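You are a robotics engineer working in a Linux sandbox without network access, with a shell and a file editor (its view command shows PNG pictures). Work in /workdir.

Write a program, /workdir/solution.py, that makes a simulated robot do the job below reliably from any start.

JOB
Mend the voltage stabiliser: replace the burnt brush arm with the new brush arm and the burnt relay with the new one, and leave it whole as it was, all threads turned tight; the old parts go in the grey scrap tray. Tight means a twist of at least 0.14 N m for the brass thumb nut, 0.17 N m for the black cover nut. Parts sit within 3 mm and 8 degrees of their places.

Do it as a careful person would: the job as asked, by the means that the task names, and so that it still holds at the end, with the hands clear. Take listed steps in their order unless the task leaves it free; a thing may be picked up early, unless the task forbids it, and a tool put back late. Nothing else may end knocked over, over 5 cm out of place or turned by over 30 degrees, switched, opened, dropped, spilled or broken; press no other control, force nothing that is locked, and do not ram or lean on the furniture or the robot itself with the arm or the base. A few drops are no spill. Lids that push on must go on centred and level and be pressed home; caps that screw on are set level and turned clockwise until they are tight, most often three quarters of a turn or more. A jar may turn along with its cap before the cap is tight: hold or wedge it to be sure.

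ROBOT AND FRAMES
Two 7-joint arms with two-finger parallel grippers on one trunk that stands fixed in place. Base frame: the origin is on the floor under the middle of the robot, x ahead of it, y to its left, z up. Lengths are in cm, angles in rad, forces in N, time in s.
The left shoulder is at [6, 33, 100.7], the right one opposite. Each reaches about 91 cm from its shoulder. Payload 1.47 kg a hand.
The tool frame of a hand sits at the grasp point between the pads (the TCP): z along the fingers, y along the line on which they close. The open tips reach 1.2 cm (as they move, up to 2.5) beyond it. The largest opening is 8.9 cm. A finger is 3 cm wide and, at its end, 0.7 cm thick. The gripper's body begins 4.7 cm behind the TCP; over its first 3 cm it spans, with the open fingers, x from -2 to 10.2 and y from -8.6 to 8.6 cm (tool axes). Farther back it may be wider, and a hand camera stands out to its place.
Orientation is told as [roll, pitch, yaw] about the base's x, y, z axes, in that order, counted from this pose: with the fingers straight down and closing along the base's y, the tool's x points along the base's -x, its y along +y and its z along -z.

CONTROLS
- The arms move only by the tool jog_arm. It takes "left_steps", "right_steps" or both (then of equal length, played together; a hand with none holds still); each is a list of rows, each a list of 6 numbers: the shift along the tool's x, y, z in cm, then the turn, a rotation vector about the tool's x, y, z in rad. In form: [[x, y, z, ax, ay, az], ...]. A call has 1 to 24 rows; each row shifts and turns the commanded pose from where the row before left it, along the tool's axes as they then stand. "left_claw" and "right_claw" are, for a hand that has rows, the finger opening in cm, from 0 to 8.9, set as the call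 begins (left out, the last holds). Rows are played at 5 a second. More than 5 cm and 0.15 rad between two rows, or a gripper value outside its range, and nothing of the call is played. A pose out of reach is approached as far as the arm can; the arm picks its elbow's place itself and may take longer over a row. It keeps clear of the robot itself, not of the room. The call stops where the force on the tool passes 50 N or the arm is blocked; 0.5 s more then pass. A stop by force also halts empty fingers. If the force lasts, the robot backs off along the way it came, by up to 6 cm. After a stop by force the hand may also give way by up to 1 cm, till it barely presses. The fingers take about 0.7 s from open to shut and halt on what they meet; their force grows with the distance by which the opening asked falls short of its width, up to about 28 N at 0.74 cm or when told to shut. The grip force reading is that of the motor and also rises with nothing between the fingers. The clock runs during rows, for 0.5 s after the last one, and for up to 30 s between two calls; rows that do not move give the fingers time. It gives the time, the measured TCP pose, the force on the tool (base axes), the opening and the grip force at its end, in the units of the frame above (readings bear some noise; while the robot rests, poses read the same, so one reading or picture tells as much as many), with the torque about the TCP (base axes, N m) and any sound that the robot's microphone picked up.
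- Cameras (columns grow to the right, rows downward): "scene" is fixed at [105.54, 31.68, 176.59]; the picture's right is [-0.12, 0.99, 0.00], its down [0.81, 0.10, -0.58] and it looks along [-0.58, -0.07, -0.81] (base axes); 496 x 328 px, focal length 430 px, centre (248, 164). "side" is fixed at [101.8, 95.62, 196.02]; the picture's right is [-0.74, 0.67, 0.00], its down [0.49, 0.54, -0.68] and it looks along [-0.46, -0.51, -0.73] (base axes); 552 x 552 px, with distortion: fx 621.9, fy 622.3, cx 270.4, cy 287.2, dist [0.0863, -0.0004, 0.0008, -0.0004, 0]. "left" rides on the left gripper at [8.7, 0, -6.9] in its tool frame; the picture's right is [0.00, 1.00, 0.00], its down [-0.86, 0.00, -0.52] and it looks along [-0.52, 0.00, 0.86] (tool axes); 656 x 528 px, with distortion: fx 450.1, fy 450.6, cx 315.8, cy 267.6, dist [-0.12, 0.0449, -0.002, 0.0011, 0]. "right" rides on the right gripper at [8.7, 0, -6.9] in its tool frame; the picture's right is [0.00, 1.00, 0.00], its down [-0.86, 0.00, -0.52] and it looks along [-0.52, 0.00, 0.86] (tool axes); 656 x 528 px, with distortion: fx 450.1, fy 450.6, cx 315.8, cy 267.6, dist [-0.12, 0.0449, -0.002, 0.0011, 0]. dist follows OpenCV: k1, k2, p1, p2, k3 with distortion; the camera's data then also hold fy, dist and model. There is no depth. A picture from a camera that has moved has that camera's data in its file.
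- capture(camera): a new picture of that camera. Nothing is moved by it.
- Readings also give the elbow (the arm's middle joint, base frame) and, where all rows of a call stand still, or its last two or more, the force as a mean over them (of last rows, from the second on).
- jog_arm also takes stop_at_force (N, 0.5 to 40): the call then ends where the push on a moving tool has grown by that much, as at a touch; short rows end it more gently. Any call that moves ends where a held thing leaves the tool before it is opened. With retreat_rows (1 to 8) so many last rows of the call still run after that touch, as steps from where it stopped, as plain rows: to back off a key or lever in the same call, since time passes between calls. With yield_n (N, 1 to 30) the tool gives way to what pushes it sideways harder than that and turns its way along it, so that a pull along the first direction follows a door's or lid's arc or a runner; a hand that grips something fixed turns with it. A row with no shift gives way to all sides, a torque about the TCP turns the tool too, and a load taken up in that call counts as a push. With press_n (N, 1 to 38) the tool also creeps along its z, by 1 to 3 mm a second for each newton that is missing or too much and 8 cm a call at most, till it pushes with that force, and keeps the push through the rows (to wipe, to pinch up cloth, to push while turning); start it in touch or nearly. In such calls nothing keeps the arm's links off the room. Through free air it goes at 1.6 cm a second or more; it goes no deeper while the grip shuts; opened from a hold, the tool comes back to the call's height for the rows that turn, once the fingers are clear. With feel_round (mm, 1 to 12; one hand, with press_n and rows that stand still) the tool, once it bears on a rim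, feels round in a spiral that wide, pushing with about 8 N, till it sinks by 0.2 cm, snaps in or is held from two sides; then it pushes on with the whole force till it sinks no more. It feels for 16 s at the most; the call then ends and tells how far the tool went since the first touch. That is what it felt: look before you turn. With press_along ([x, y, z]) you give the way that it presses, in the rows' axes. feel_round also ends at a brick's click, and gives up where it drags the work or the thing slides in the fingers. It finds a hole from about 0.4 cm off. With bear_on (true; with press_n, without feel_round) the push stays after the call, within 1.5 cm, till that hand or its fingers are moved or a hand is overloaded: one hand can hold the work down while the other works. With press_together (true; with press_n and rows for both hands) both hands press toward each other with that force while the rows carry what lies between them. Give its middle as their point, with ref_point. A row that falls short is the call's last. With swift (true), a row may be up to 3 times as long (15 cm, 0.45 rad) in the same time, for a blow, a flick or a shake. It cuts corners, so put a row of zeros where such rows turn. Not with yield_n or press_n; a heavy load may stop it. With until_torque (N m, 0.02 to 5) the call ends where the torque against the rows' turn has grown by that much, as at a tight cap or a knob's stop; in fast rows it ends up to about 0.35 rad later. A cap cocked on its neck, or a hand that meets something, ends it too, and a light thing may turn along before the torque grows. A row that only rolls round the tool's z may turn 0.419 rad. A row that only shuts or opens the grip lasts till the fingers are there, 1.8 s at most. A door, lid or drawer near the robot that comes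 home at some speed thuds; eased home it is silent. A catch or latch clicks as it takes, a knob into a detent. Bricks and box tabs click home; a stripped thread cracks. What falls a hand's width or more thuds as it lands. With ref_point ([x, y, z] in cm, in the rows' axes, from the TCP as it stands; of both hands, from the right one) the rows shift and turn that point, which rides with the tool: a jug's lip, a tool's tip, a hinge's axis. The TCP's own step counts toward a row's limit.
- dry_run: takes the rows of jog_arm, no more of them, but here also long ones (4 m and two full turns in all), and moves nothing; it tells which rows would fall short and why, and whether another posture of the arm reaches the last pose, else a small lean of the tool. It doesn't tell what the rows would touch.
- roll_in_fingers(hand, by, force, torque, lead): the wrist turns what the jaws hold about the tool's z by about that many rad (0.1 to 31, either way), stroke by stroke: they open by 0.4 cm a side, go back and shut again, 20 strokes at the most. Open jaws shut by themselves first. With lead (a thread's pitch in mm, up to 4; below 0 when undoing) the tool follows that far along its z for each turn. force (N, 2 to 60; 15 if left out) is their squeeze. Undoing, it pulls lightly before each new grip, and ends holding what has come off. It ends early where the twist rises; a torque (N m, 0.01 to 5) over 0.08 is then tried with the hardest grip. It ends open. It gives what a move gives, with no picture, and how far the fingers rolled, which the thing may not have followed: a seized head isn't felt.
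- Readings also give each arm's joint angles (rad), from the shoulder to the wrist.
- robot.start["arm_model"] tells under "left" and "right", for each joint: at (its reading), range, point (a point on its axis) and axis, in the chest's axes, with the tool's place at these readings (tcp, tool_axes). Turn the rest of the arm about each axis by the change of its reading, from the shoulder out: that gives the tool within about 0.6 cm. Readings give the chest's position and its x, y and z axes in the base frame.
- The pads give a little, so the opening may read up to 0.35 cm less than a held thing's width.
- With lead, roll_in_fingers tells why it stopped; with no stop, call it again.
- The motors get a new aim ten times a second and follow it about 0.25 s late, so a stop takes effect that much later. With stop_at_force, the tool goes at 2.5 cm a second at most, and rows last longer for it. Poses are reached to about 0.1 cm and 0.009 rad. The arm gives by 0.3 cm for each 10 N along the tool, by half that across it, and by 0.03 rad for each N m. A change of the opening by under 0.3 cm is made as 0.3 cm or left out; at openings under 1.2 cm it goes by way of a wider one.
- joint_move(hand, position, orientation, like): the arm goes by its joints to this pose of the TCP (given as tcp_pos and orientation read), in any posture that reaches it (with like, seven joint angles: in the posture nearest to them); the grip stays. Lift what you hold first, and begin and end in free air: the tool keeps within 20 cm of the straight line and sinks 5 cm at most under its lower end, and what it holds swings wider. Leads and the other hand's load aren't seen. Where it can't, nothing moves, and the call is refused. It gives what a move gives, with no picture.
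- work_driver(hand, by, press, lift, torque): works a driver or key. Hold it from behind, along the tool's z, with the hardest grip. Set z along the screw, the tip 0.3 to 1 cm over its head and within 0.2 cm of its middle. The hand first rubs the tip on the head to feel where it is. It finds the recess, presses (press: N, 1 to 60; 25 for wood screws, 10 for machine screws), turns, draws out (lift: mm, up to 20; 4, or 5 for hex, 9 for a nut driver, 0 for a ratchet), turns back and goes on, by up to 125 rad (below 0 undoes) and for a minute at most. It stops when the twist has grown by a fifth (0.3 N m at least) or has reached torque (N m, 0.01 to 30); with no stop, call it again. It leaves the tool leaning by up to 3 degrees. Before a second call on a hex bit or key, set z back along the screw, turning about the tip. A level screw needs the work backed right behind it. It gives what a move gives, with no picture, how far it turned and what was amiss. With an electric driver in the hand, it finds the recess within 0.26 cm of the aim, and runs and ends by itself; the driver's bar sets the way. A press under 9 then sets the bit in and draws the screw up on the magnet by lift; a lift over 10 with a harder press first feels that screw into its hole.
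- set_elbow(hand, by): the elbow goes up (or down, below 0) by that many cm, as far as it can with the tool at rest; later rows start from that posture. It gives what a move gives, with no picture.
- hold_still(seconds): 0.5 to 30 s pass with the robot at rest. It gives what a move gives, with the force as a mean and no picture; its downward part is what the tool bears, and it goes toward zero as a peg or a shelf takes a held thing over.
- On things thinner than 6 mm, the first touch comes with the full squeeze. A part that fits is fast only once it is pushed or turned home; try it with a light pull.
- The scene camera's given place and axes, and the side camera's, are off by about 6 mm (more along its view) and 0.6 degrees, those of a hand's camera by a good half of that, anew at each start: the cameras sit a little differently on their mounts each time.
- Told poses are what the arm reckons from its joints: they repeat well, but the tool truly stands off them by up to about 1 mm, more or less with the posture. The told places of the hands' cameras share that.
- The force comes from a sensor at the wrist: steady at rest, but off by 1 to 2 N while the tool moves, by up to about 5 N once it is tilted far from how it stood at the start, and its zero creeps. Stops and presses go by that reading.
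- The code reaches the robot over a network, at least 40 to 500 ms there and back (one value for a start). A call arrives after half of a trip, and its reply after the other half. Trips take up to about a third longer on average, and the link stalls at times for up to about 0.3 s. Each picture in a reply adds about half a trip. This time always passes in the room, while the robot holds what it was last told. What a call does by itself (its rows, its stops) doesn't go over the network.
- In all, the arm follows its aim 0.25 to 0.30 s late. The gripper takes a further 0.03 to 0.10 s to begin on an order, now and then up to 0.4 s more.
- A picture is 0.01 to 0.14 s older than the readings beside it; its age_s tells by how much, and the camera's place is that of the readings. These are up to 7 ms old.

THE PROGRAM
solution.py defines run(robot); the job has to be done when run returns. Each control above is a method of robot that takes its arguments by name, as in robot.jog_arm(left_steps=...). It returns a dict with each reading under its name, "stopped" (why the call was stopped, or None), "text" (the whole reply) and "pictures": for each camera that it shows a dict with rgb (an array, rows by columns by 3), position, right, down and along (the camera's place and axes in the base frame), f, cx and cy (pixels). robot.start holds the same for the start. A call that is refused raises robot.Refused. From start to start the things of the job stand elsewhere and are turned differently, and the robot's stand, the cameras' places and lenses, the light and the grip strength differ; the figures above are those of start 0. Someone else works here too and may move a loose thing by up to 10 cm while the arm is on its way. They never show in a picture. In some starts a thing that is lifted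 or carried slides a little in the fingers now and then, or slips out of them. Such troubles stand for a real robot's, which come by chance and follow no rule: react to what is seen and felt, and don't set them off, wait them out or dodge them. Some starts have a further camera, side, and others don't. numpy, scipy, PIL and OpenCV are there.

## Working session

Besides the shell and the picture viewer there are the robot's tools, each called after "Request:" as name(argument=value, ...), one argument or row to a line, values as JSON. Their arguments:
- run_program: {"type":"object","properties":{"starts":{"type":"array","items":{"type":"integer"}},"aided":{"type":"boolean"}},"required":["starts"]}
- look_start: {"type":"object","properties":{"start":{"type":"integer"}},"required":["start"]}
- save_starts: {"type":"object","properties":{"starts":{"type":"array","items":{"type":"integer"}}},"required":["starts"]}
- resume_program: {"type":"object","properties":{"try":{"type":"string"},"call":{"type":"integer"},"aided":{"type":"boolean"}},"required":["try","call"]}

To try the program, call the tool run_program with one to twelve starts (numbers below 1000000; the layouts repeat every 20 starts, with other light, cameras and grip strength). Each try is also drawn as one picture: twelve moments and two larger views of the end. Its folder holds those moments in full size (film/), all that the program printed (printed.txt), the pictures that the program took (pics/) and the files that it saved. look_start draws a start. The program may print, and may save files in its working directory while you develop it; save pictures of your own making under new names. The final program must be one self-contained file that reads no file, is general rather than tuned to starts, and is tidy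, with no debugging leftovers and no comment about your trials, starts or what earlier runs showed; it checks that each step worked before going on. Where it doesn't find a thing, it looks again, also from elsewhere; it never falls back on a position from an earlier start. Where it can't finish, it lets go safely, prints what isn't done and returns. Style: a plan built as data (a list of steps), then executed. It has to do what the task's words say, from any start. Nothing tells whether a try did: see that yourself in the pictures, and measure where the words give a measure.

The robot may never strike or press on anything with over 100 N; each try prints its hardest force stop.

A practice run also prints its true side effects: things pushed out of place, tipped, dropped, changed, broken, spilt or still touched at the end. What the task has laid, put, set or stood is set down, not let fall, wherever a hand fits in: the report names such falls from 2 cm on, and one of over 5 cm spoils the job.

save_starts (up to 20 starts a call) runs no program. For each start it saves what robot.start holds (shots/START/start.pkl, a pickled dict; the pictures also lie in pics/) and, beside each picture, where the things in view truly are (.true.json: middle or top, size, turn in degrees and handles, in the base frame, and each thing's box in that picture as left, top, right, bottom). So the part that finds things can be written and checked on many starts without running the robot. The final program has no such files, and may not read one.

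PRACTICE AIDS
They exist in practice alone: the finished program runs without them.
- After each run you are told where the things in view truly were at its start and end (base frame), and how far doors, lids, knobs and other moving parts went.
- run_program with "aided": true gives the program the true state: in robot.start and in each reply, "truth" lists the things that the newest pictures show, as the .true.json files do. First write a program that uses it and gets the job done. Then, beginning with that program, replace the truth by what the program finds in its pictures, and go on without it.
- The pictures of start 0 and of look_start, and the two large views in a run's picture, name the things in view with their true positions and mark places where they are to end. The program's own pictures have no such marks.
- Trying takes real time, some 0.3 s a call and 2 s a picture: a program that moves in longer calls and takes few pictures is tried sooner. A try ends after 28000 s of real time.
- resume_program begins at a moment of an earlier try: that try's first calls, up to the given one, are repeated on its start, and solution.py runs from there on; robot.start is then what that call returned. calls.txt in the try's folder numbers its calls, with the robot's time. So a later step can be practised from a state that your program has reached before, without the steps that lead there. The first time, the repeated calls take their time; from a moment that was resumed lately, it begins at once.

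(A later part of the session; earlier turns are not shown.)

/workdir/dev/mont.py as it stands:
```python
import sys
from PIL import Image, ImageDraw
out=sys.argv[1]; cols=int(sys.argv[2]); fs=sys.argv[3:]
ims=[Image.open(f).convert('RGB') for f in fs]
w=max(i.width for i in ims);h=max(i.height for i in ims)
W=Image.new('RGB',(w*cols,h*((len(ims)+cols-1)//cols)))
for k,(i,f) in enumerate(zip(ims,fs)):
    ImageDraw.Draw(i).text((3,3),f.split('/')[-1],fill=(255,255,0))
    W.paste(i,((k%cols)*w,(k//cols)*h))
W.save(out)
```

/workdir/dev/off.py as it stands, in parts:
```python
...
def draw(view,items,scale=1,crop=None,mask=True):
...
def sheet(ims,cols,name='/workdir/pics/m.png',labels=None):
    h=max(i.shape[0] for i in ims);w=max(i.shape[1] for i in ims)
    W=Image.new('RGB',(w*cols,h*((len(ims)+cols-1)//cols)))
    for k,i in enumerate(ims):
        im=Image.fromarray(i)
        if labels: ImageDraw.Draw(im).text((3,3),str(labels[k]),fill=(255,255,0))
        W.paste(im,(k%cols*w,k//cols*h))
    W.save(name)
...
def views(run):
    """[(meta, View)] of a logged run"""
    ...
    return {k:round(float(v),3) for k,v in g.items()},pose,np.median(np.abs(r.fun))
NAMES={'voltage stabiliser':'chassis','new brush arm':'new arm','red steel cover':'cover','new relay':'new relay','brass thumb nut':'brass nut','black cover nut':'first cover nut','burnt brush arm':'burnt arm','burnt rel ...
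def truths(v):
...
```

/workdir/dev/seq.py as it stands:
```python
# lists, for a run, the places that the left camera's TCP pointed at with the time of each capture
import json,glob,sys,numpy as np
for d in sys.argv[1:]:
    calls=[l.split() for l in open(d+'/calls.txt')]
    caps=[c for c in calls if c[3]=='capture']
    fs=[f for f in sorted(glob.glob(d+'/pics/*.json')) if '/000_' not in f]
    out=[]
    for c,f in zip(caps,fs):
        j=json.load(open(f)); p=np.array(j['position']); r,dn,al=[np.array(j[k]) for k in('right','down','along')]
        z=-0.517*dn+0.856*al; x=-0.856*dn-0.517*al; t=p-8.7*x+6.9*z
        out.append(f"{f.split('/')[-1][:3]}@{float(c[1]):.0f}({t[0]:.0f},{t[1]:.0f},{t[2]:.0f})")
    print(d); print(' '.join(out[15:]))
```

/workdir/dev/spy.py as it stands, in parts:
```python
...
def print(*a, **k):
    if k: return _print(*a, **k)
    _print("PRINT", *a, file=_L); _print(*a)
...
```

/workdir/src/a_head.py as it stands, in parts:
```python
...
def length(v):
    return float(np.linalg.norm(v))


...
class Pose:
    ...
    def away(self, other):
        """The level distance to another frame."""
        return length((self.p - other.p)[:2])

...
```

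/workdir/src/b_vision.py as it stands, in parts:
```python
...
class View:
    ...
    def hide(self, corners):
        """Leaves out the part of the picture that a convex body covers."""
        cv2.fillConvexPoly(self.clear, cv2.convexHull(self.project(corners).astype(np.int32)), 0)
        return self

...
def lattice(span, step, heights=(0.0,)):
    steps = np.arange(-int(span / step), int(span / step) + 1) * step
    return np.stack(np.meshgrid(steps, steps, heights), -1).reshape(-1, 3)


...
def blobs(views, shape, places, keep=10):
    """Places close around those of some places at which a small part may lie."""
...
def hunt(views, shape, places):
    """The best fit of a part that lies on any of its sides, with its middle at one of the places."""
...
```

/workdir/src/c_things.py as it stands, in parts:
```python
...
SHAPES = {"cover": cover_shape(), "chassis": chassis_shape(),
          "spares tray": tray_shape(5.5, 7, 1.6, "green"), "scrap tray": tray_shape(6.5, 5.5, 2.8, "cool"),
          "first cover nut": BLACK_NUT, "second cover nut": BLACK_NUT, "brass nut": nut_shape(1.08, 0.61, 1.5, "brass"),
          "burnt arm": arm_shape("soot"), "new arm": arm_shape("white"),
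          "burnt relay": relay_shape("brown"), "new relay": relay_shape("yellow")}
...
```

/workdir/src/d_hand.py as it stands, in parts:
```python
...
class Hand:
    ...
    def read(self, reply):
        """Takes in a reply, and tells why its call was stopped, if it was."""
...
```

```bash
cd /workdir && A=runs/040_start209/pics; B=runs/040_start213/pics; python dev/mont.py pics/m0.png 4 $A/228_left.png $A/238_left.png $A/596_left.png $A/605_left.png $A/620_left.png $A/625_left.png $A/641_left.png $A/651_left.png $B/204_left.png $B/212_left.png $B/591_left.png $B/599_left.png && python -c "
from PIL import Image; i=Image.open('pics/m0.png'); i.resize((i.width*6//10,i.height*6//10)).save('pics/m.png')"; sed -n '222,236p;590,604p;636,650p' runs/040_start209/calls.txt | awk '{printf "%s@%s ", $1,$2}'; echo; python dev/seq.py runs/040_start200 runs/040_start204 runs/040_start206 runs/040_start211
```

```text
222@423.0 223@423.8 224@425.1 225@425.2 226@426.8 227@427.8 228@429.1 229@430.3 230@432.2 231@434.2 232@435.3 233@436.9 234@439.7 235@439.8 236@445.5 590@1083.1 591@1084.1 592@1085.2 593@1086.4 594@1087.7 595@1088.7 596@1090.8 597@1092.8 598@1093.0 599@1096.9 600@1097.0 601@1102.7 602@1104.5 603@1104.6 604@1110.3 636@1159.5 637@1159.7 638@1163.5 639@1164.8 640@1164.9 641@1166.1 642@1168.1 643@1169.2 644@1169.3 645@1170.8 646@1172.5 647@1175.4 648@1175.5 649@1176.7 650@1176.8 
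runs/040_start200
055@96(60,28,95) 059@104(60,28,95) 063@108(54,33,90) 132@221(53,33,89) 146@245(60,28,95) 149@249(67,23,90) 208@352(67,23,89) 219@371(60,28,95) 222@376(60,28,92) 227@382(60,28,89) 240@407(60,28,97) 242@410(60,28,95) 245@414(59,30,88) 303@518(59,31,86) 313@538(60,28,95) 316@542(60,30,88) 322@549(60,30,84) 324@551(60,30,87) 327@558(63,-12,91) 329@560(66,3,96) 331@563(63,-13,91) 333@566(64,-12,83) 343@582(60,28,95) 345@585(63,2,89) 348@590(63,3,84) 352@595(63,3,80) 356@602(60,30,88) 358@603(60,30,88) 367@618(60,28,95) 369@621(53,43,88) 372@626(53,43,81) 375@629(53,43,88) 377@633(62,57,99) 379@636(54,52,88) 384@643(60,28,95) 386@646(54,52,88) 388@649(54,52,99) 391@655(54,52,82) 394@659(54,52,89) 396@662(54,52,99) 406@676(54,52,79) 410@682(59,31,88) 412@684(59,31,88) 426@707(59,31,89) 477@820(60,28,95) 505@869(61,23,86) 513@878(61,23,83) 525@901(61,37,96) 527@906(63,-13,91) 529@911(64,-16,85) 538@926(60,28,95) 540@930(68,4,90) 543@933(69,4,85) 547@939(69,4,81) 550@944(61,24,87) 553@947(61,24,85) 589@1020(60,28,95) 591@1024(62,57,94) 595@1028(62,57,91) 601@1036(62,57,88) 608@1046(60,28,99) 619@1066(60,28,95) 621@1069(53,12,89) 624@1074(53,12,81) 629@1080(53,12,79) 635@1088(54,33,90) 637@1089(54,33,90) 646@1105(54,33,91) 699@1220(60,28,95) 701@1223(70,41,89) 704@1228(70,41,81) 711@1236(70,41,79) 715@1242(67,23,90) 717@1243(67,23,90) 727@1261(67,23,91)
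runs/040_start204
054@92(68,8,95) 058@98(68,8,91) 073@116(63,10,95) 076@118(63,10,95) 079@122(59,17,90) 146@222(59,17,89) 159@245(63,10,95) 163@249(68,3,90) 223@345(68,3,89) 236@370(63,10,95) 240@373(63,10,91) 246@379(63,10,89) 259@401(63,10,97) 261@403(63,10,95) 264@407(64,12,88) 319@500(64,12,86) 331@519(63,10,95) 334@523(64,12,88) 341@530(64,12,84) 343@533(64,12,87) 346@537(61,-24,90) 348@539(64,-29,83) 357@553(63,10,95) 359@556(65,-11,88) 362@559(67,-13,84) 367@565(67,-13,80) 371@570(64,11,88) 374@571(64,11,88) 384@586(63,10,95) 386@588(54,23,88) 389@597(54,23,81) 394@602(54,23,79) 399@609(64,13,88) 401@610(64,12,88) 408@623(64,12,89) 462@730(63,10,95) 486@769(63,5,86) 492@777(63,5,83) 506@801(63,19,96) 508@806(61,-23,90) 510@807(66,-25,84) 519@822(63,10,95) 521@824(70,-9,90) 524@828(72,-11,85) 531@837(72,-11,82) 534@841(62,5,89) 537@844(62,5,86) 581@936(63,10,95) 583@939(63,37,94) 586@942(63,37,91) 591@948(63,37,88) 598@957(63,10,99) 607@972(63,10,95) 609@975(55,-6,88) 612@979(55,-6,81) 616@984(55,-6,79) 621@990(59,17,92) 623@992(59,16,90) 635@1015(59,16,91) 689@1121(63,10,95) 691@1124(53,0,89) 695@1130(53,0,81) 699@1134(53,0,79) 704@1142(68,3,90) 706@1143(68,3,90) 722@1167(68,3,91) 774@1274(63,10,95) 777@1277(63,10,91) 791@1297(67,8,95) 795@1302(67,8,95) 797@1304(67,8,102) 800@1308(67,8,91) 812@1324(68,8,95)
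runs/040_start206
053@90(61,-8,92) 056@96(52,12,95) 060@104(52,12,95) 064@108(44,15,90) 130@215(44,15,89) 142@237(52,12,95) 146@241(59,9,90) 203@342(59,9,89) 216@363(52,12,95) 219@367(52,12,91) 227@376(52,12,89) 240@400(52,12,97) 242@402(52,12,95) 245@406(50,14,88) 305@515(50,14,86) 317@539(52,12,95) 321@543(51,14,88) 328@552(51,14,84) 330@554(51,14,87) 333@560(62,-21,90) 336@563(66,-22,83) 346@579(52,12,95) 348@582(59,-8,89) 351@587(59,-7,83) 356@593(59,-7,80) 361@600(51,14,88) 363@602(51,14,88) 374@618(52,12,95) 376@621(45,2,89) 379@627(45,2,81) 382@630(45,2,88) 384@633(52,12,100) 387@636(61,-7,96) 389@639(53,-2,89) 393@645(52,12,95) 395@647(53,-2,89) 399@657(53,-2,81) 403@662(53,-2,79) 407@668(50,14,88) 409@670(50,14,88) 420@686(50,14,89) 471@797(52,12,95) 496@839(54,8,86) 502@847(54,8,83) 513@868(54,22,96) 516@872(62,-20,90) 518@874(64,-26,85) 526@891(52,12,95) 528@894(64,-8,90) 531@900(65,-8,85) 538@908(65,-8,82) 541@912(54,8,88) 544@916(54,8,85) 592@1035(52,12,95) 594@1038(57,38,94) 597@1044(57,38,91) 601@1049(57,38,88) 608@1059(52,12,99) 617@1076(52,12,95) 619@1078(65,19,89) 622@1082(65,19,81) 626@1088(65,19,79) 630@1094(44,15,92) 632@1096(44,15,90) 642@1113(44,15,91) 692@1225(52,12,95) 694@1228(47,-5,89) 697@1232(47,-5,81) 702@1238(47,-5,79) 707@1246(59,9,92) 709@1247(59,9,90) 719@1263(59,9,91)
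runs/040_start211
054@91(41,17,95) 058@98(41,17,95) 061@101(35,23,90) 127@200(35,23,89) 138@218(41,17,95) 142@222(47,12,90) 202@320(47,12,89) 213@338(41,17,95) 216@342(41,17,92) 222@348(41,17,89) 235@371(41,17,97) 237@372(41,17,95) 240@375(41,20,88) 295@472(41,20,87) 306@489(41,17,95) 309@493(41,19,88) 314@499(41,19,84) 316@501(41,19,87) 319@506(49,-19,91) 322@509(55,-1,96) 324@511(49,-18,91) 326@513(48,-19,84) 335@527(41,17,95) 337@530(52,-1,89) 340@534(52,-0,83) 347@540(52,-0,80) 352@547(41,19,88) 354@548(41,19,88) 361@560(41,17,95) 363@563(56,16,89) 367@567(56,16,81) 373@573(56,16,79) 377@578(41,20,88) 379@580(41,20,88) 386@592(41,20,89) 438@695(41,17,95) 458@729(42,12,86) 463@735(42,13,83) 475@756(42,26,96) 477@760(49,-18,91) 479@762(51,-17,85) 481@764(49,-19,91) 483@767(55,-1,96) 485@769(49,-18,91) 495@784(41,17,95) 497@787(58,-1,90) 500@791(58,-0,85) 504@795(58,-0,81) 507@800(42,13,90) 510@803(42,13,85) 546@869(41,17,95) 549@872(48,44,94) 552@876(48,44,91) 558@882(48,44,88) 565@892(41,17,99) 575@909(41,17,95) 577@911(55,25,88) 580@915(55,25,81) 585@920(55,25,79) 589@925(35,23,92) 591@926(35,23,90) 607@951(35,23,91) 663@1065(41,17,95) 665@1068(40,-3,88) 668@1072(40,-3,81) 672@1076(40,-3,79) 677@1081(47,12,90) 679@1082(47,12,90) 692@1104(47,12,91)
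```

View /workdir/pics/m.png

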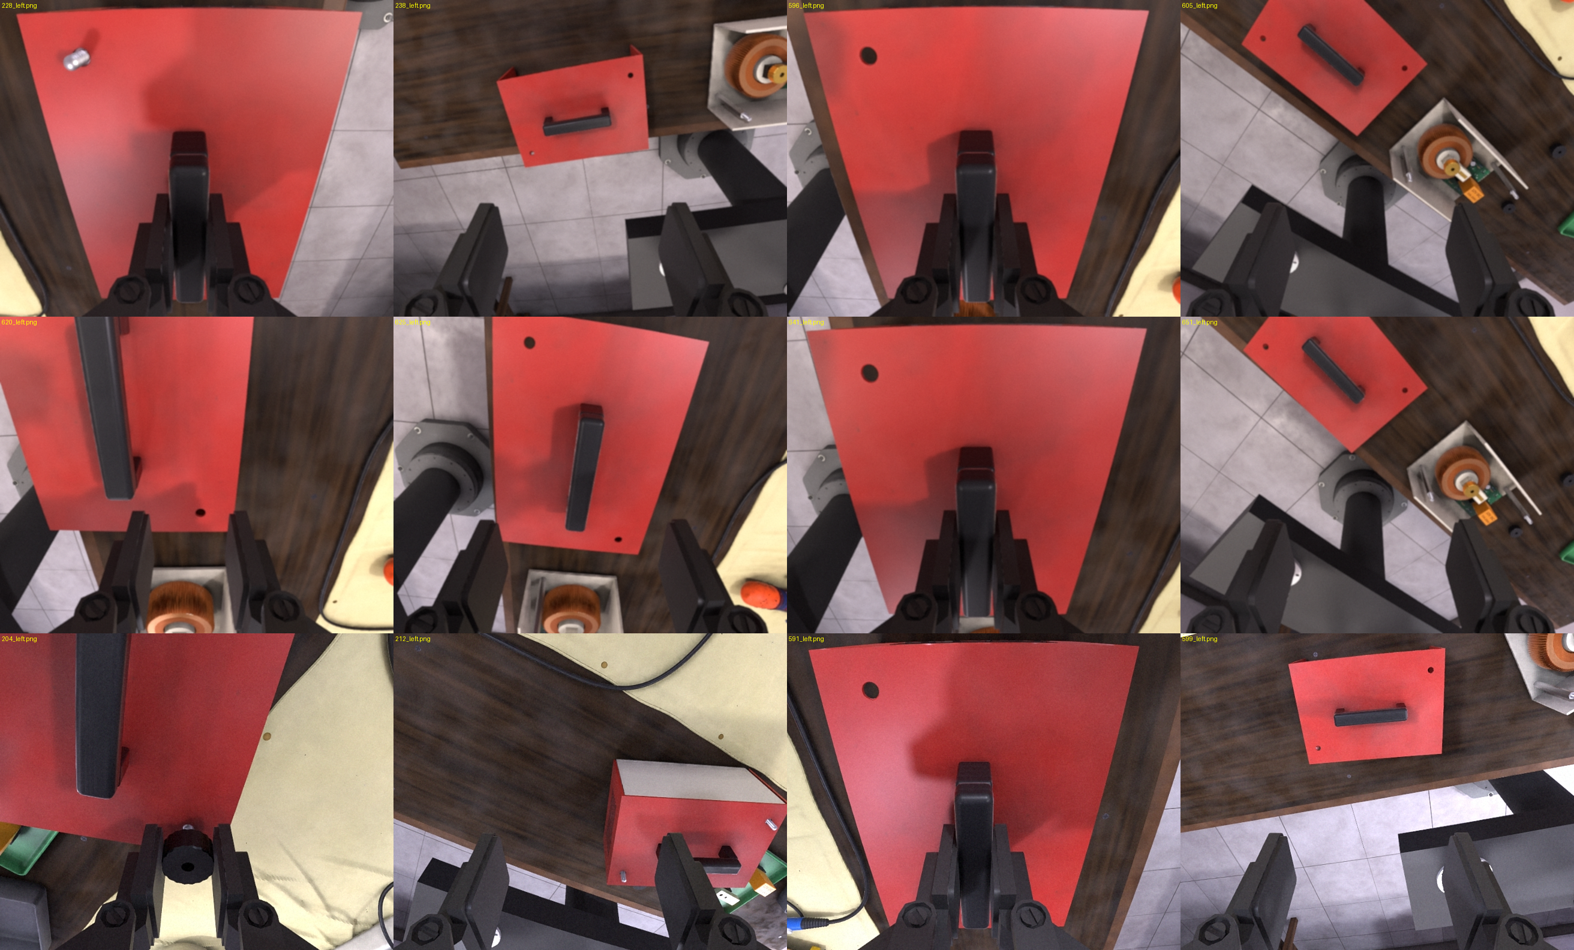

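```bash
cd /workdir && for d in runs/030* runs/031* runs/032* runs/033*; do [ -f $d/log.txt ] && grep -n -B2 "left the tool\|slipped" $d/log.txt | cut -c1-190 | sed "s|^|$(basename $d) |" | head -9; done | head -70; cat dev/spy.py | head -70
```

```text
030_start102 240-     match first cover nut n4 (59.84,11.59,86.10 y86.8 t0.2) -> (60.09,11.06,85.40 y86.8 t2.4) mid[60.08, 11.09, 86.2] g0.46
030_start102 241-  #171 t366.5 lift_out>feel  steps=4:[0,-0.01,-1.6,0,0,0.0] stop_at_force=9 -> l p[59.82,11.55,90.65] F[-0.4,0.9,0.0] Tz0.01 w2.31 q3,7=-0.239,2.323  
030_start102 242:  #172 t370.0 descend>travel  steps=12:[8.99,-8.27,6.98,0,0,1.43] -> l p[52.85,22.91,83.72] F[-0.3,0.9,-0.2] Tz0.01 w0.0 q3,7=-0.127,0.78 STOP stopped in row 12 (left hand): the held thi
030_start102 243:TROUBLE the part slipped from the fingers @ descend>travel>arrive>follow>jog>read
030_start105 453-  #306 t619.9 descend>feel  steps=5:[0.02,0.01,2.44,0,0,0.0] stop_at_force=7 -> l p[50.91,33.94,80.85] F[0.0,-0.2,-0.4] Tz0.0 w2.08 q3,7=-0.585,-0.15  
030_start105 454-  #307 t621.2 set_down>tare  steps=3:[0,0,0,0,0,0.0] -> l p[50.93,33.94,80.89] F[-0.05,-0.22,-0.23] Tz0.0 w2.08 q3,7=-0.586,-0.15  
030_start105 455:  #308 t623.0 set_down>feel  steps=6:[-0.04,-0.02,1.65,0,0,0.0] stop_at_force=4 -> l p[50.85,33.94,79.9] F[0.1,-0.4,0.4] Tz0.0 w0.0 q3,7=-0.571,-0.169 STOP stopped in row 5 (left hand): 
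030_start105 456:TROUBLE the part slipped from the fingers @ park>set_down>feel>follow>jog>read
031_start120 355-  #267 t479.6 _case>_hover_drop  steps=2:[0,0,0,0,0,0.0] claw=2.76 -> l p[59.34,30.47,87.73] F[-0.06,-0.04,0.14] Tz-0.01 w2.76 q3,7=-0.12,-0.012  
031_start120 356-  #268 t481.1 _case>_hover_drop  steps=2:[0,0,0,0,0,0.0] claw=0.0 -> l p[59.34,30.47,87.73] F[-0.07,-0.08,0.2] Tz-0.01 w0.0 q3,7=-0.12,-0.012  
031_start120 357:TROUBLE the part slipped from the fingers @ run>extra>_case>_hover_drop>jog>read
031_start120 --
031_start120 421-  #316 t556.4 _case>_hover_drop  steps=2:[0,0,0,0,0,0.0] claw=2.2 -> l p[59.52,29.8,87.55] F[0.19,0.05,0.37] Tz-0.01 w2.24 q3,7=-0.178,-1.122  
031_start120 422-  #317 t557.6 _case>_hover_drop  steps=2:[0,0,0,0,0,0.0] claw=0.0 -> l p[59.52,29.8,87.55] F[0.19,0.05,0.39] Tz-0.01 w0.0 q3,7=-0.178,-1.122  
031_start120 423:TROUBLE the part slipped from the fingers @ run>extra>_case>_hover_drop>jog>read
031_start120 --
031_start120 531-  #402 t693.0 _case>_hover_drop  steps=2:[0,0,0,0,0,0.0] claw=3.4 -> l p[61.14,23.11,84.3] F[0.44,0.03,0.35] Tz0.0 w3.4 q3,7=-0.194,0.532  
031_start121 351-  #262 t476.9 _case>_hover_drop  steps=2:[0,0,0,0,0,0.0] claw=2.71 -> l p[64.36,40.4,86.78] F[1.08,-0.43,0.15] Tz-0.02 w2.71 q3,7=-0.286,-0.089  
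031_start121 352-  #263 t478.3 _case>_hover_drop  steps=2:[0,0,0,0,0,0.0] claw=0.0 -> l p[64.36,40.4,86.78] F[1.07,-0.35,0.12] Tz-0.02 w0.0 q3,7=-0.286,-0.089  
031_start121 353:TROUBLE the part slipped from the fingers @ run>extra>_case>_hover_drop>jog>read
031_start121 --
031_start121 432-  #317 t564.4 _case>_hover_drop  steps=2:[0,0,0,0,0,0.0] claw=2.21 -> l p[63.7,40.01,87.6] F[1.7,-0.34,0.03] Tz-0.02 w2.23 q3,7=-0.281,0.583  
031_start121 433-  #318 t565.8 _case>_hover_drop  steps=2:[0,0,0,0,0,0.0] claw=0.0 -> l p[63.7,40.01,87.59] F[1.71,-0.35,0.09] Tz-0.03 w0.0 q3,7=-0.281,0.583  
031_start121 434:TROUBLE the part slipped from the fingers @ run>extra>_case>_hover_drop>jog>read
031_start121 --
031_start121 543-  #402 t700.7 _case>_hover_drop  steps=2:[0,0,0,0,0,0.0] claw=3.41 -> l p[58.1,35.98,84.99] F[1.32,-0.55,0.0] Tz-0.02 w3.41 q3,7=-0.019,-0.833  stops so far: 1
031_start123 349-  #262 t561.4 _case>_hover_drop  steps=2:[0,0,0,0,0,0.0] claw=2.75 -> l p[54.66,35.55,90.91] F[0.05,-0.11,0.17] Tz-0.02 w2.77 q3,7=-0.298,-0.058  
031_start123 350-  #263 t562.9 _case>_hover_drop  steps=2:[0,0,0,0,0,0.0] claw=0.0 -> l p[54.66,35.56,90.91] F[0.03,-0.12,0.22] Tz-0.01 w0.0 q3,7=-0.298,-0.058  
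031_start123 351:TROUBLE the part slipped from the fingers @ run>extra>_case>_hover_drop>jog>read
031_start123 --
031_start123 418-  #314 t655.5 _case>_hover_drop  steps=2:[0,0,0,0,0,0.0] claw=2.18 -> l p[52.3,31.9,89.12] F[0.28,-0.2,0.29] Tz-0.02 w2.11 q3,7=-0.148,1.351  
031_start123 419-  #315 t657.0 _case>_hover_drop  steps=2:[0,0,0,0,0,0.0] claw=0.0 -> l p[52.3,31.9,89.12] F[0.29,-0.22,0.3] Tz-0.02 w0.0 q3,7=-0.148,1.351  
031_start123 420:TROUBLE the part slipped from the fingers @ run>extra>_case>_hover_drop>jog>read
031_start123 --
031_start123 549-  #412 t842.1 reach>settle  steps=1:[0.02,0.01,-0.04,0,0,0.0] -> l p[51.05,-2.51,80.11] F[0.0,-0.1,0.3] Tz-0.02 w2.67 q3,7=0.51,-0.351  
031_start127 350-  #260 t523.5 _case>_hover_drop  steps=2:[0,0,0,0,0,0.0] claw=2.73 -> l p[58.31,16.64,89.81] F[-0.5,0.51,0.74] Tz-0.01 w2.74 q3,7=-0.316,-0.035  
031_start127 351-  #261 t525.1 _case>_hover_drop  steps=2:[0,0,0,0,0,0.0] claw=0.0 -> l p[58.31,16.64,89.81] F[-0.48,0.53,0.86] Tz-0.01 w0.0 q3,7=-0.316,-0.035  
031_start127 352:TROUBLE the part slipped from the fingers @ run>extra>_case>_hover_drop>jog>read
031_start127 --
031_start127 479-  #341 t684.6 _case>_hover_drop  steps=2:[0,0,0,0,0,0.0] claw=2.2 -> l p[58.88,18.03,91.18] F[-0.59,0.28,0.51] Tz-0.01 w2.24 q3,7=-0.012,-1.312  
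031_start127 480-  #342 t686.0 _case>_hover_drop  steps=2:[0,0,0,0,0,0.0] claw=0.0 -> l p[58.88,18.03,91.18] F[-0.63,0.29,0.56] Tz-0.01 w0.0 q3,7=-0.012,-1.312  
031_start127 481:TROUBLE the part slipped from the fingers @ run>extra>_case>_hover_drop>jog>read
031_start127 --
031_start127 585-  #423 t831.5 _case>_hover_drop  steps=2:[0,0,0,0,0,0.0] claw=3.41 -> l p[55.82,10.99,84.07] F[-0.81,0.35,0.84] Tz-0.01 w3.38 q3,7=-0.058,0.387  
031_start131 169-  #104 t199.1 lift_out>feel  steps=4:[0,0.01,-1.6,0,0,0.0] stop_at_force=9 -> l p[35.1,22.75,90.53] F[-0.4,-0.3,0.1] Tz0.0 w2.38 q3,7=0.653,2.173  
031_start131 170-  #105 t200.2 travel>move  steps=2:[0,0,-1.17,0,0,0.0] -> l p[35.15,22.73,91.68] F[-0.5,0.2,0.5] Tz-0.01 w2.38 q3,7=0.637,2.173  
031_start131 171:  #106 t204.4 descend>travel  steps=19:[7.08,14.65,10.71,0,-0.01,2.41] -> l p[56.01,20.84,81.07] F[-0.3,-0.5,0.5] Tz0.0 w0.0 q3,7=0.552,0.223 STOP stopped in row 19 (left hand): the held
031_start131 172:TROUBLE the part slipped from the fingers @ descend>travel>arrive>follow>jog>read
031_start131 --
031_start131 387-  #288 t527.3 _case>_hover_drop  steps=2:[0,0,0,0,0,0.0] claw=2.71 -> l p[38.59,17.45,90.08] F[0.03,-0.36,0.51] Tz-0.01 w2.71 q3,7=0.394,-0.01  
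031_start131 388-  #289 t528.7 _case>_hover_drop  steps=2:[0,0,0,0,0,0.0] claw=0.0 -> l p[38.58,17.45,90.08] F[0.07,-0.37,0.57] Tz-0.01 w0.0 q3,7=0.394,-0.01  
031_start131 389:TROUBLE the part slipped from the fingers @ run>extra>_case>_hover_drop>jog>read
031_start131 --
031_start132 354-  #263 t535.9 _case>_hover_drop  steps=2:[0,0,0,0,0,0.0] claw=2.77 -> l p[45.14,25.79,89.91] F[-0.13,-0.28,-0.16] Tz-0.03 w2.76 q3,7=-0.012,0.007  
031_start132 355-  #264 t537.5 _case>_hover_drop  steps=2:[0,0,0,0,0,0.0] claw=0.0 -> l p[45.14,25.79,89.9] F[-0.11,-0.25,-0.07] Tz-0.02 w0.0 q3,7=-0.012,0.007  
031_start132 356:TROUBLE the part slipped from the fingers @ run>extra>_case>_hover_drop>jog>read
031_start132 --
031_start132 772-  #581 t1231.9 _case>_hover_drop  steps=2:[0,0,0,0,0,0.0] claw=2.21 -> l p[48.54,21.13,90.19] F[0.12,0.27,-0.13] Tz-0.02 w2.24 q3,7=0.269,-1.349  
031_start132 773-  #582 t1233.5 _case>_hover_drop  steps=2:[0,0,0,0,0,0.0] claw=0.0 -> l p[48.53,21.13,90.19] F[0.11,0.27,-0.09] Tz-0.02 w0.0 q3,7=0.269,-1.349  
031_start132 774:TROUBLE the part slipped from the fingers @ run>extra>_case>_hover_drop>jog>read
031_start132 --
031_start132 1199-  #876 t1957.0 _case>_hover_drop  steps=2:[0,0,0,0,0,0.0] claw=3.4 -> l p[46.85,14.45,88.83] F[0.13,0.31,0.18] Tz-0.02 w3.39 q3,7=1.504,-0.269  heard: thud
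031_start134 266-  #193 t359.9 lift_out>feel  steps=5:[-0.01,0,-1.8,0,0,0.0] stop_at_force=9 -> l p[55.08,24.98,90.49] F[0.1,0.1,-3.3] Tz0.0 w1.4 q3,7=-0.049,-1.196  
031_start134 267-  #194 t363.0 lift_out>move  steps=12:[-0.04,-0.02,-8.5,0,0,0.0] -> l p[55.1,24.93,99.01] F[-0.5,0.0,-3.4] Tz0.0 w1.4 q3,7=-0.044,-1.192  
031_start134 268:  #195 t365.9 descend>travel  steps=12:[-27.41,-1.81,5.81,0,0,-0.0] -> l p[50.82,52.11,93.01] F[0.3,-0.1,-0.3] Tz0.01 w0.0 q3,7=-0.312,-1.784 STOP stopped in row 12 (left hand): the held
031_start134 269:TROUBLE the part slipped from the fingers @ descend>travel>arrive>follow>jog>read
031_start134 --
031_start134 396-  #291 t544.6 _case>_hover_drop  steps=2:[0,0,0,0,0,0.0] claw=2.72 -> l p[56.79,28.96,90.23] F[-0.07,-0.16,-0.11] Tz0.0 w2.72 q3,7=-0.435,-0.093  
031_start134 397-  #292 t546.1 _case>_hover_drop  steps=2:[0,0,0,0,0,0.0] claw=0.0 -> l p[56.79,28.96,90.22] F[-0.09,-0.14,-0.06] Tz0.0 w0.0 q3,7=-0.435,-0.093  
031_start134 398:TROUBLE the part slipped from the fingers @ run>extra>_case>_hover_drop>jog>read


# ================= development wrapper
import pickle as _pk, base64 as _b64, sys as _sys, types as _types, time as _time, traceback as _tb
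np.set_printoptions(precision=2, suppress=True, linewidth=200)
_mod = _types.ModuleType("solmod"); _sys.modules["solmod"] = _mod
for _c in (Pose, Linkage, Hand, Bench, Job, Samples, Grip, Shape, Relief):
    _c.__module__ = "solmod"; _c.__qualname__ = _c.__name__; setattr(_mod, _c.__name__, _c)
_L = open("log.txt", "w", buffering=1)
_S = dict(n=0, t=0, truth={}, job=None, views=[], cpu=_time.process_time())
def _sp(p): return "None" if p is None else f"({p.p[0]:.2f},{p.p[1]:.2f},{p.p[2]:.2f} y{np.degrees(p.yaw):.1f} t{np.degrees(p.tilt):.1f})"
def _log(*a): _print(*a, file=_L)
class _Spy:
    def __init__(s, robot): s.r = robot; s.start = robot.start; s.Refused = robot.Refused
    def __getattr__(s, name):
        f = getattr(s.r, name)
        def call(**kw):
            cpu = _time.process_time() - _S["cpu"]
            if cpu > 1.5: _log(f"     cpu {cpu:.1f}")
            try: rep = f(**kw)
            except s.r.Refused as e:
                _log(f"  #{_S['n']} {name} REFUSED {e}"); raise
            _S["n"] += 1; _S["t"] = rep.get("time", _S["t"])
            h = kw.get("hand") or ("right" if "right_steps" in kw else "left")
            a = {k.replace(h + "_", ""): (f"{len(v)}:{np.round(np.sum(v, 0), 2).tolist()}".replace(" ", "").replace("0.0,", "0,").replace("-0,", "0,") if k.endswith("steps") else np.round(v, 2).tolist() if isinstance(v, (list, float)) else v) for k, v in kw.items() if k not in ("like", "orientation", "position", "hand")}
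            out = ""
            if h + "_tcp_pos" in rep:
                g = lambda k: str(rep.get(h + "_" + k)).replace(" ", "")
                out = f"{h[0]} p{g('tcp_pos')} F{g('mean force') if h + '_mean force' in rep else g('contact_force')} Tz{rep[h + '_wrist_torque'][2]} w{g('width')} q3,7={rep[h + '_joint angles'][2]},{rep[h + '_joint angles'][6]}"
            extra = " | ".join(l for l in rep.get("text", "").split("\n") if l and not l.startswith(("left_", "right_", "chest", "time", "left joints", "right joints"))) if name != "capture" else ""
            who = [fr.name for fr in _tb.extract_stack()[-7:-1] if fr.name not in ("_run_code", "_run_module_as_main", "_pr", "jog", "follow", "arrive", "call", "<listcomp>", "run", "attempt", "<module>")][-2:]
            _log(f"  #{_S['n']} t{_S['t']} {'>'.join(who)} {name if name != 'jog_arm' else ''} {' '.join(f'{k}={v}' for k, v in a.items())} -> {out} {'STOP' if rep.get('stopped') else ''} {extra[:260]}")
            if name == "capture":
                pic = rep["pictures"][kw["camera"]]; job = _S["job"]
                hand = getattr(job, kw["camera"], None)
                _S["views"].append(dict(n=_S["n"], cam=kw["camera"], pic={k: v for k, v in pic.items() if k != "rgb"}, opening=hand and hand.opening, gain=hand and hand.gain, mount=hand and hand.mount.copy(),
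                    lens=hand and (LENS.p, LENS.R), at={k: (p.p, p.R) for k, p in job.at.items()}, held=job.held, grasp=job.grasp and (job.grasp.p, job.grasp.R), truth=rep.get("truth"), level=job.level, fitted=set(job.fitted)))
                for t in rep.get("truth") or []:
                    if "centre" in t and t["name"].split()[-1] in ("nut", "arm", "relay", "cover", "stabiliser", "tray"):
                        key = t["name"]; val = (*t["centre"], t["yaw"], t["tilt"]); old = _S["truth"].setdefault(key, [])
                        if val not in old[-3:]: old.append(val); _log("       TRUE", key, *val)
            _S["cpu"] = _time.process_time()
            return rep
        return call
_match = match
def match(views, shape, starts, *a, **k):
    pose, grade = _match(views, shape, starts, *a, **k)
    name = [n for n, s in SHAPES.items() if s is shape]
    _log(f"     match {name[0] if name else '?'} n{len(starts)} {_sp(starts[0]) if starts else ''} -> {_sp(pose)} mid{(pose @ shape.middle).round(2).tolist() if pose else ''} g{grade:.2f}")
    return pose, grade
_check = Job.check_grasp
def _cg(self, view):
    old, seen = self.grasp, self.outline; now = seen and self.held_outline(view, seen); m = SHAPES[self.held].middle
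    _check(self, view)
    _log("     GRASP", self.held, seen and (seen @ m - old @ m).round(2), now and (now @ m - seen @ m).round(2), now and np.degrees(rotvec(now.R @ seen.R.T)[1]).round(1), "CHANGED" if self.grasp is not old else "")
Job.check_grasp = _cg
_proud = Job.proud
def _pr(self, name):
    v = _proud(self, name); _log("     PROUD", name, round(v, 2)); return v
Job.proud = _pr
_print = print
def print(*a, **k):
    if k: return _print(*a, **k)
    _print("PRINT", *a, file=_L); _print(*a)
def _hook(job, index, step):
    _S["job"] = job
    _log(f"STEP {index} {step} call {_S['n']} t{_S['t']} level {job.level:.2f} mount {np.round(job.left.mount, 4).tolist()}")
    r = job.robot
    job.robot = job.left.robot = job.right.robot = None
    open(f"ck{index:02d}_{_S['n']}.pkl", "wb").write(_pk.dumps((index, _S["n"], job)))
```

```bash
cd /workdir && cat dev/off.py | head -60; ls runs/*/views.pkl | wc -l; sed -n 70,120p dev/spy.py; cat dev/x9.py
```

```text
import pickle,time,glob,sys,json
for f in sorted(glob.glob('/workdir/src/?_*.py')): exec(compile(open(f).read(),f,'exec'))
from PIL import Image,ImageDraw
np.set_printoptions(precision=3,suppress=True,linewidth=160)
def load(run): return pickle.load(open(f'/workdir/runs/{run}/shots.pkl','rb'))
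import types
def gain_of(d,cam):
    j=json.load(open(f'{d}/pics/000_{cam}.json')); rgb=np.array(Image.open(f'{d}/pics/000_{cam}.png').convert('RGB'))
    v=View({**j,'rgb':rgb}); cam_in_tool=Pose([8.7,0,-6.9],np.array([[0,1,0],[-.857,0,-.516],[-.516,0,.857]]).T); tool=v.told@cam_in_tool.inverse()
    return finger_gain(v.hide_fingers(tool,8.89))
def mkview(s,mount=None,run='007_start0'):
    h=s['cam']; st=s['state']
    if h not in('left','right'): return room_view(s['pic'])
    v=View(s['pic'],mount,gain_of('/workdir/runs/'+run,h))
    return v.hide_fingers(Pose(st[h+'_tcp_pos'],Rotation.from_euler('xyz',st[h+'_orientation']).as_matrix()@DOWN),st[h+'_width'])
def tru(shots,name):
    for s in shots:
        for t in s['truth'] or []:
            if t['name']==name: return t
def draw(view,items,scale=1,crop=None,mask=True):
    im=np.clip(view.rgb,0,255).astype(np.uint8).copy()
    if mask: im[view.clear==0]=im[view.clear==0]//2+np.array([0,0,60],np.uint8)
    x0,y0=0,0
    if crop is not None:
        if np.isscalar(crop):
            o,p=items[0]; c=view.project(p@o.points.mean(0)); x0,y0=int(np.clip(c[0]-crop/2,0,max(0,im.shape[1]-crop))),int(np.clip(c[1]-crop/2,0,max(0,im.shape[0]-crop))); crop=(x0,y0,x0+crop,y0+crop)
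        x0,y0=crop[:2]; im=im[crop[1]:crop[3],crop[0]:crop[2]]
    im=cv2.resize(im,None,fx=scale,fy=scale,interpolation=cv2.INTER_CUBIC if scale>=1 else cv2.INTER_AREA)
    for o,p in items:
        if p is None: continue
        px=view.project(p@o.points)[o.shown(view,p)]
        for x,y in (px-[x0,y0]+0.5)*scale-0.5: cv2.circle(im,(int(round(x)),int(round(y))),1 if scale>1.5 else 0,(0,255,255),-1)
    return im
def sheet(ims,cols,name='/workdir/pics/m.png',labels=None):
    h=max(i.shape[0] for i in ims);w=max(i.shape[1] for i in ims)
    W=Image.new('RGB',(w*cols,h*((len(ims)+cols-1)//cols)))
    for k,i in enumerate(ims):
        im=Image.fromarray(i)
        if labels: ImageDraw.Draw(im).text((3,3),str(labels[k]),fill=(255,255,0))
        W.paste(im,(k%cols*w,k//cols*h))
    W.save(name)
def sp(p): return 'None' if p is None else f"({p.p[0]:.2f},{p.p[1]:.2f},{p.p[2]:.2f} y{np.degrees(p.yaw):.1f} t{np.degrees(p.tilt):.1f})"
def views(run):
    """[(meta, View)] of a logged run"""
    d=glob.glob(f'/workdir/runs/{run}')[0]; M=pickle.load(open(d+'/views.pkl','rb')); out=[]
    J=[(f,json.load(open(f))) for f in sorted(glob.glob(d+'/pics/*.json'),key=lambda f:int(f.split('/')[-1].split('_')[0])) if 'true' not in f and '/000_' not in f]
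    k=0; G={}
    for m in M:
        while not (J[k][0].endswith(m['cam']+'.json') and np.allclose(J[k][1]['position'],m['pic']['position'],atol=0.006)): k+=1
        rgb=np.array(Image.open(J[k][0][:-4]+'png').convert('RGB')); k+=1
        if m['lens']:
            v=View({**m['pic'],'rgb':rgb},m['mount'],(m['gain'] if 'gain' in m else gain_of(d,m['cam']))); v.hide_fingers(v.told@LENS.inverse(),m['opening'])
        else: v=room_view({**m['pic'],'rgb':rgb})
        m['at']={k_:Pose(*p) for k_,p in m['at'].items()}; m['grasp']=m['grasp'] and Pose(*m['grasp'])
        v.m=m; out.append(v)
    return out
def parts(view,marks,pose):
    px=view.project(pose@marks.points); c=view.sees(px)&marks.shown(view,pose); v=view.materials(marks.cue,px)
    return {k:(round(float(v[(marks.cue==k)&c].mean()),2) if ((marks.cue==k)&c).any() else None,int(((marks.cue==k)&c).sum())) for k in sorted(set(marks.cue))}
def chroma(c):
68
    open(f"ck{index:02d}_{_S['n']}.pkl", "wb").write(_pk.dumps((index, _S["n"], job)))
    job.robot = job.left.robot = job.right.robot = r
    _pk.dump(_S["views"], open("views.pkl", "wb"))
def _init(self, *a):
    Exception.__init__(self, *a)
    _log("TROUBLE", *a, "@", ">".join(fr.name for fr in _tb.extract_stack()[-7:-1])); _print(f"T#{_S['n']}", *a)
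Trouble.__init__ = _init
def run(robot):
    spy = _Spy(robot); first = 0; step = ('extra',)
    if CHECKPOINT:
        first, _S["n"], job = _pk.loads(_b64.b64decode(CHECKPOINT))
        job.robot = job.left.robot = job.right.robot = spy
        for o, d in ((job, dict(outline=None, doubts=0, hand=job.left)), (job.left, dict(aim=None, rest=np.zeros(3))), (job.right, dict(aim=None, rest=np.zeros(3)))): o.__dict__.update({**d, **o.__dict__})
        first = FIRST if FIRST is not None else first
    else:
        job = Job(spy)
    try:
        _S['job'] = job
        if 'before' in globals(): before(job)
        for index, step in list(enumerate(PLAN))[first:LAST]:
            _hook(job, index, step)
            trouble = attempt(job, *step)
            if trouble:
                print("GAVE UP", index, step, trouble); attempt(job, "recover"); attempt(job, "withdraw"); break
        else:
            _hook(job, len(PLAN) if LAST is None else LAST, "end")
            if "extra" in globals(): extra(job)
    except Exception as e:
        _log(_tb.format_exc()); _print("FAILED", step, repr(e)[:200])
    _pk.dump(_S["views"], open("views.pkl", "wb"))
    spy.hold_still(seconds=0.5)
    _print("calls", _S["n"], "time", _S["t"])

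# whole job with forced drops at random moments of some carries
N_DROPS = 3
ONLY = None
_keep = Job.keep
_D["step"] = None; _D["plan"] = None
_hook0 = _hook
def _hook(job, index, step):
    _hook0(job, index, step); _D["step"] = index; _D["wait"] = None
    if _D["plan"] is None:
        rng = _rng(job); steps = ONLY or [4, 5, 6, 8, 9, 10, 11, 12, 13, 14, 15, 16]
        _D["plan"] = {int(k): float(rng.uniform(0.5, 9)) for k in rng.choice(steps, min(N_DROPS, len(steps)), replace=False)}
        _log("DROP PLAN", _D["plan"])
def _kp(self, name, grip):
    _keep(self, name, grip)
    if _D["step"] in _D["plan"]: _arm_drop(_D["plan"].pop(_D["step"]))
Job.keep = _kp
```

```bash
cd /workdir && cat > dev/s1.py <<'E'
# can the burnt arm be found in the scrap tray, in the single view taken while the burnt relay is brought?
exec(open('/workdir/dev/off.py').read())
ims=[];labs=[]
for d in sorted(glob.glob('/workdir/runs/03[0234]*/views.pkl')):
    run=d.split('/')[-2]
    try: V=views(run)
    except Exception as e: print(run,'skip',repr(e)[:40]); continue
    V=[v for v in V if v.m['held']=='burnt relay' and v.m['cam']=='left' and v.tool.away(v.m['at']['scrap tray'])<12]
    if not V: continue
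    v=V[0]; shape=SHAPES['burnt arm']; v.hide(v.tool@v.m['grasp']@SHAPES['burnt relay'].points)
    t=[t for t in v.m['truth'] or [] if t['name']=='burnt brush arm']
    t0=time.time()
    places=v.m['at']['scrap tray']@lattice(5,0.4,(0.9,1.3))
    pose,grade=hunt([v],shape,blobs([v],shape,places,4))
    err=length(((pose@shape.middle)-t[0]['centre'])[:2]) if t and pose else -1
    print(run,'g%.2f err %.2f'%(grade,err),'%.1fs'%(time.time()-t0),flush=True)
    ims.append(draw(v,[(shape.edges,pose or v.m['at']['burnt arm'])],1,240)); labs.append(f'{run[4:]} {grade:.2f}')
sheet(ims,7,labels=labs)
E
python dev/s1.py
```

```text
030_start104 g0.94 err 0.12 0.6s
030_start106 g0.92 err 0.07 0.6s
030_start108 g0.97 err 0.21 0.6s
030_start109 g0.93 err 0.03 0.7s
030_start115 g0.91 err 0.14 0.6s
032_start141 g0.88 err 0.32 0.6s
032_start144 g0.97 err 0.17 0.6s
032_start145 g0.97 err 0.06 0.6s
032_start150 g0.95 err 0.07 0.5s
032_start151 g0.93 err 0.22 0.5s
033_start142 g0.91 err 0.10 0.6s
033_start143 g0.97 err 0.08 0.5s
033_start147 g0.91 err 0.12 0.5s
033_start149 g0.96 err 0.11 0.6s
033_start157 g0.93 err 0.13 0.6s
034_start165 g0.96 err 0.10 0.7s
034_start172 g0.86 err 0.15 0.6s
034_start174 g0.97 err 0.25 0.5s
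034_start176 g0.97 err -1.00 0.5s
```

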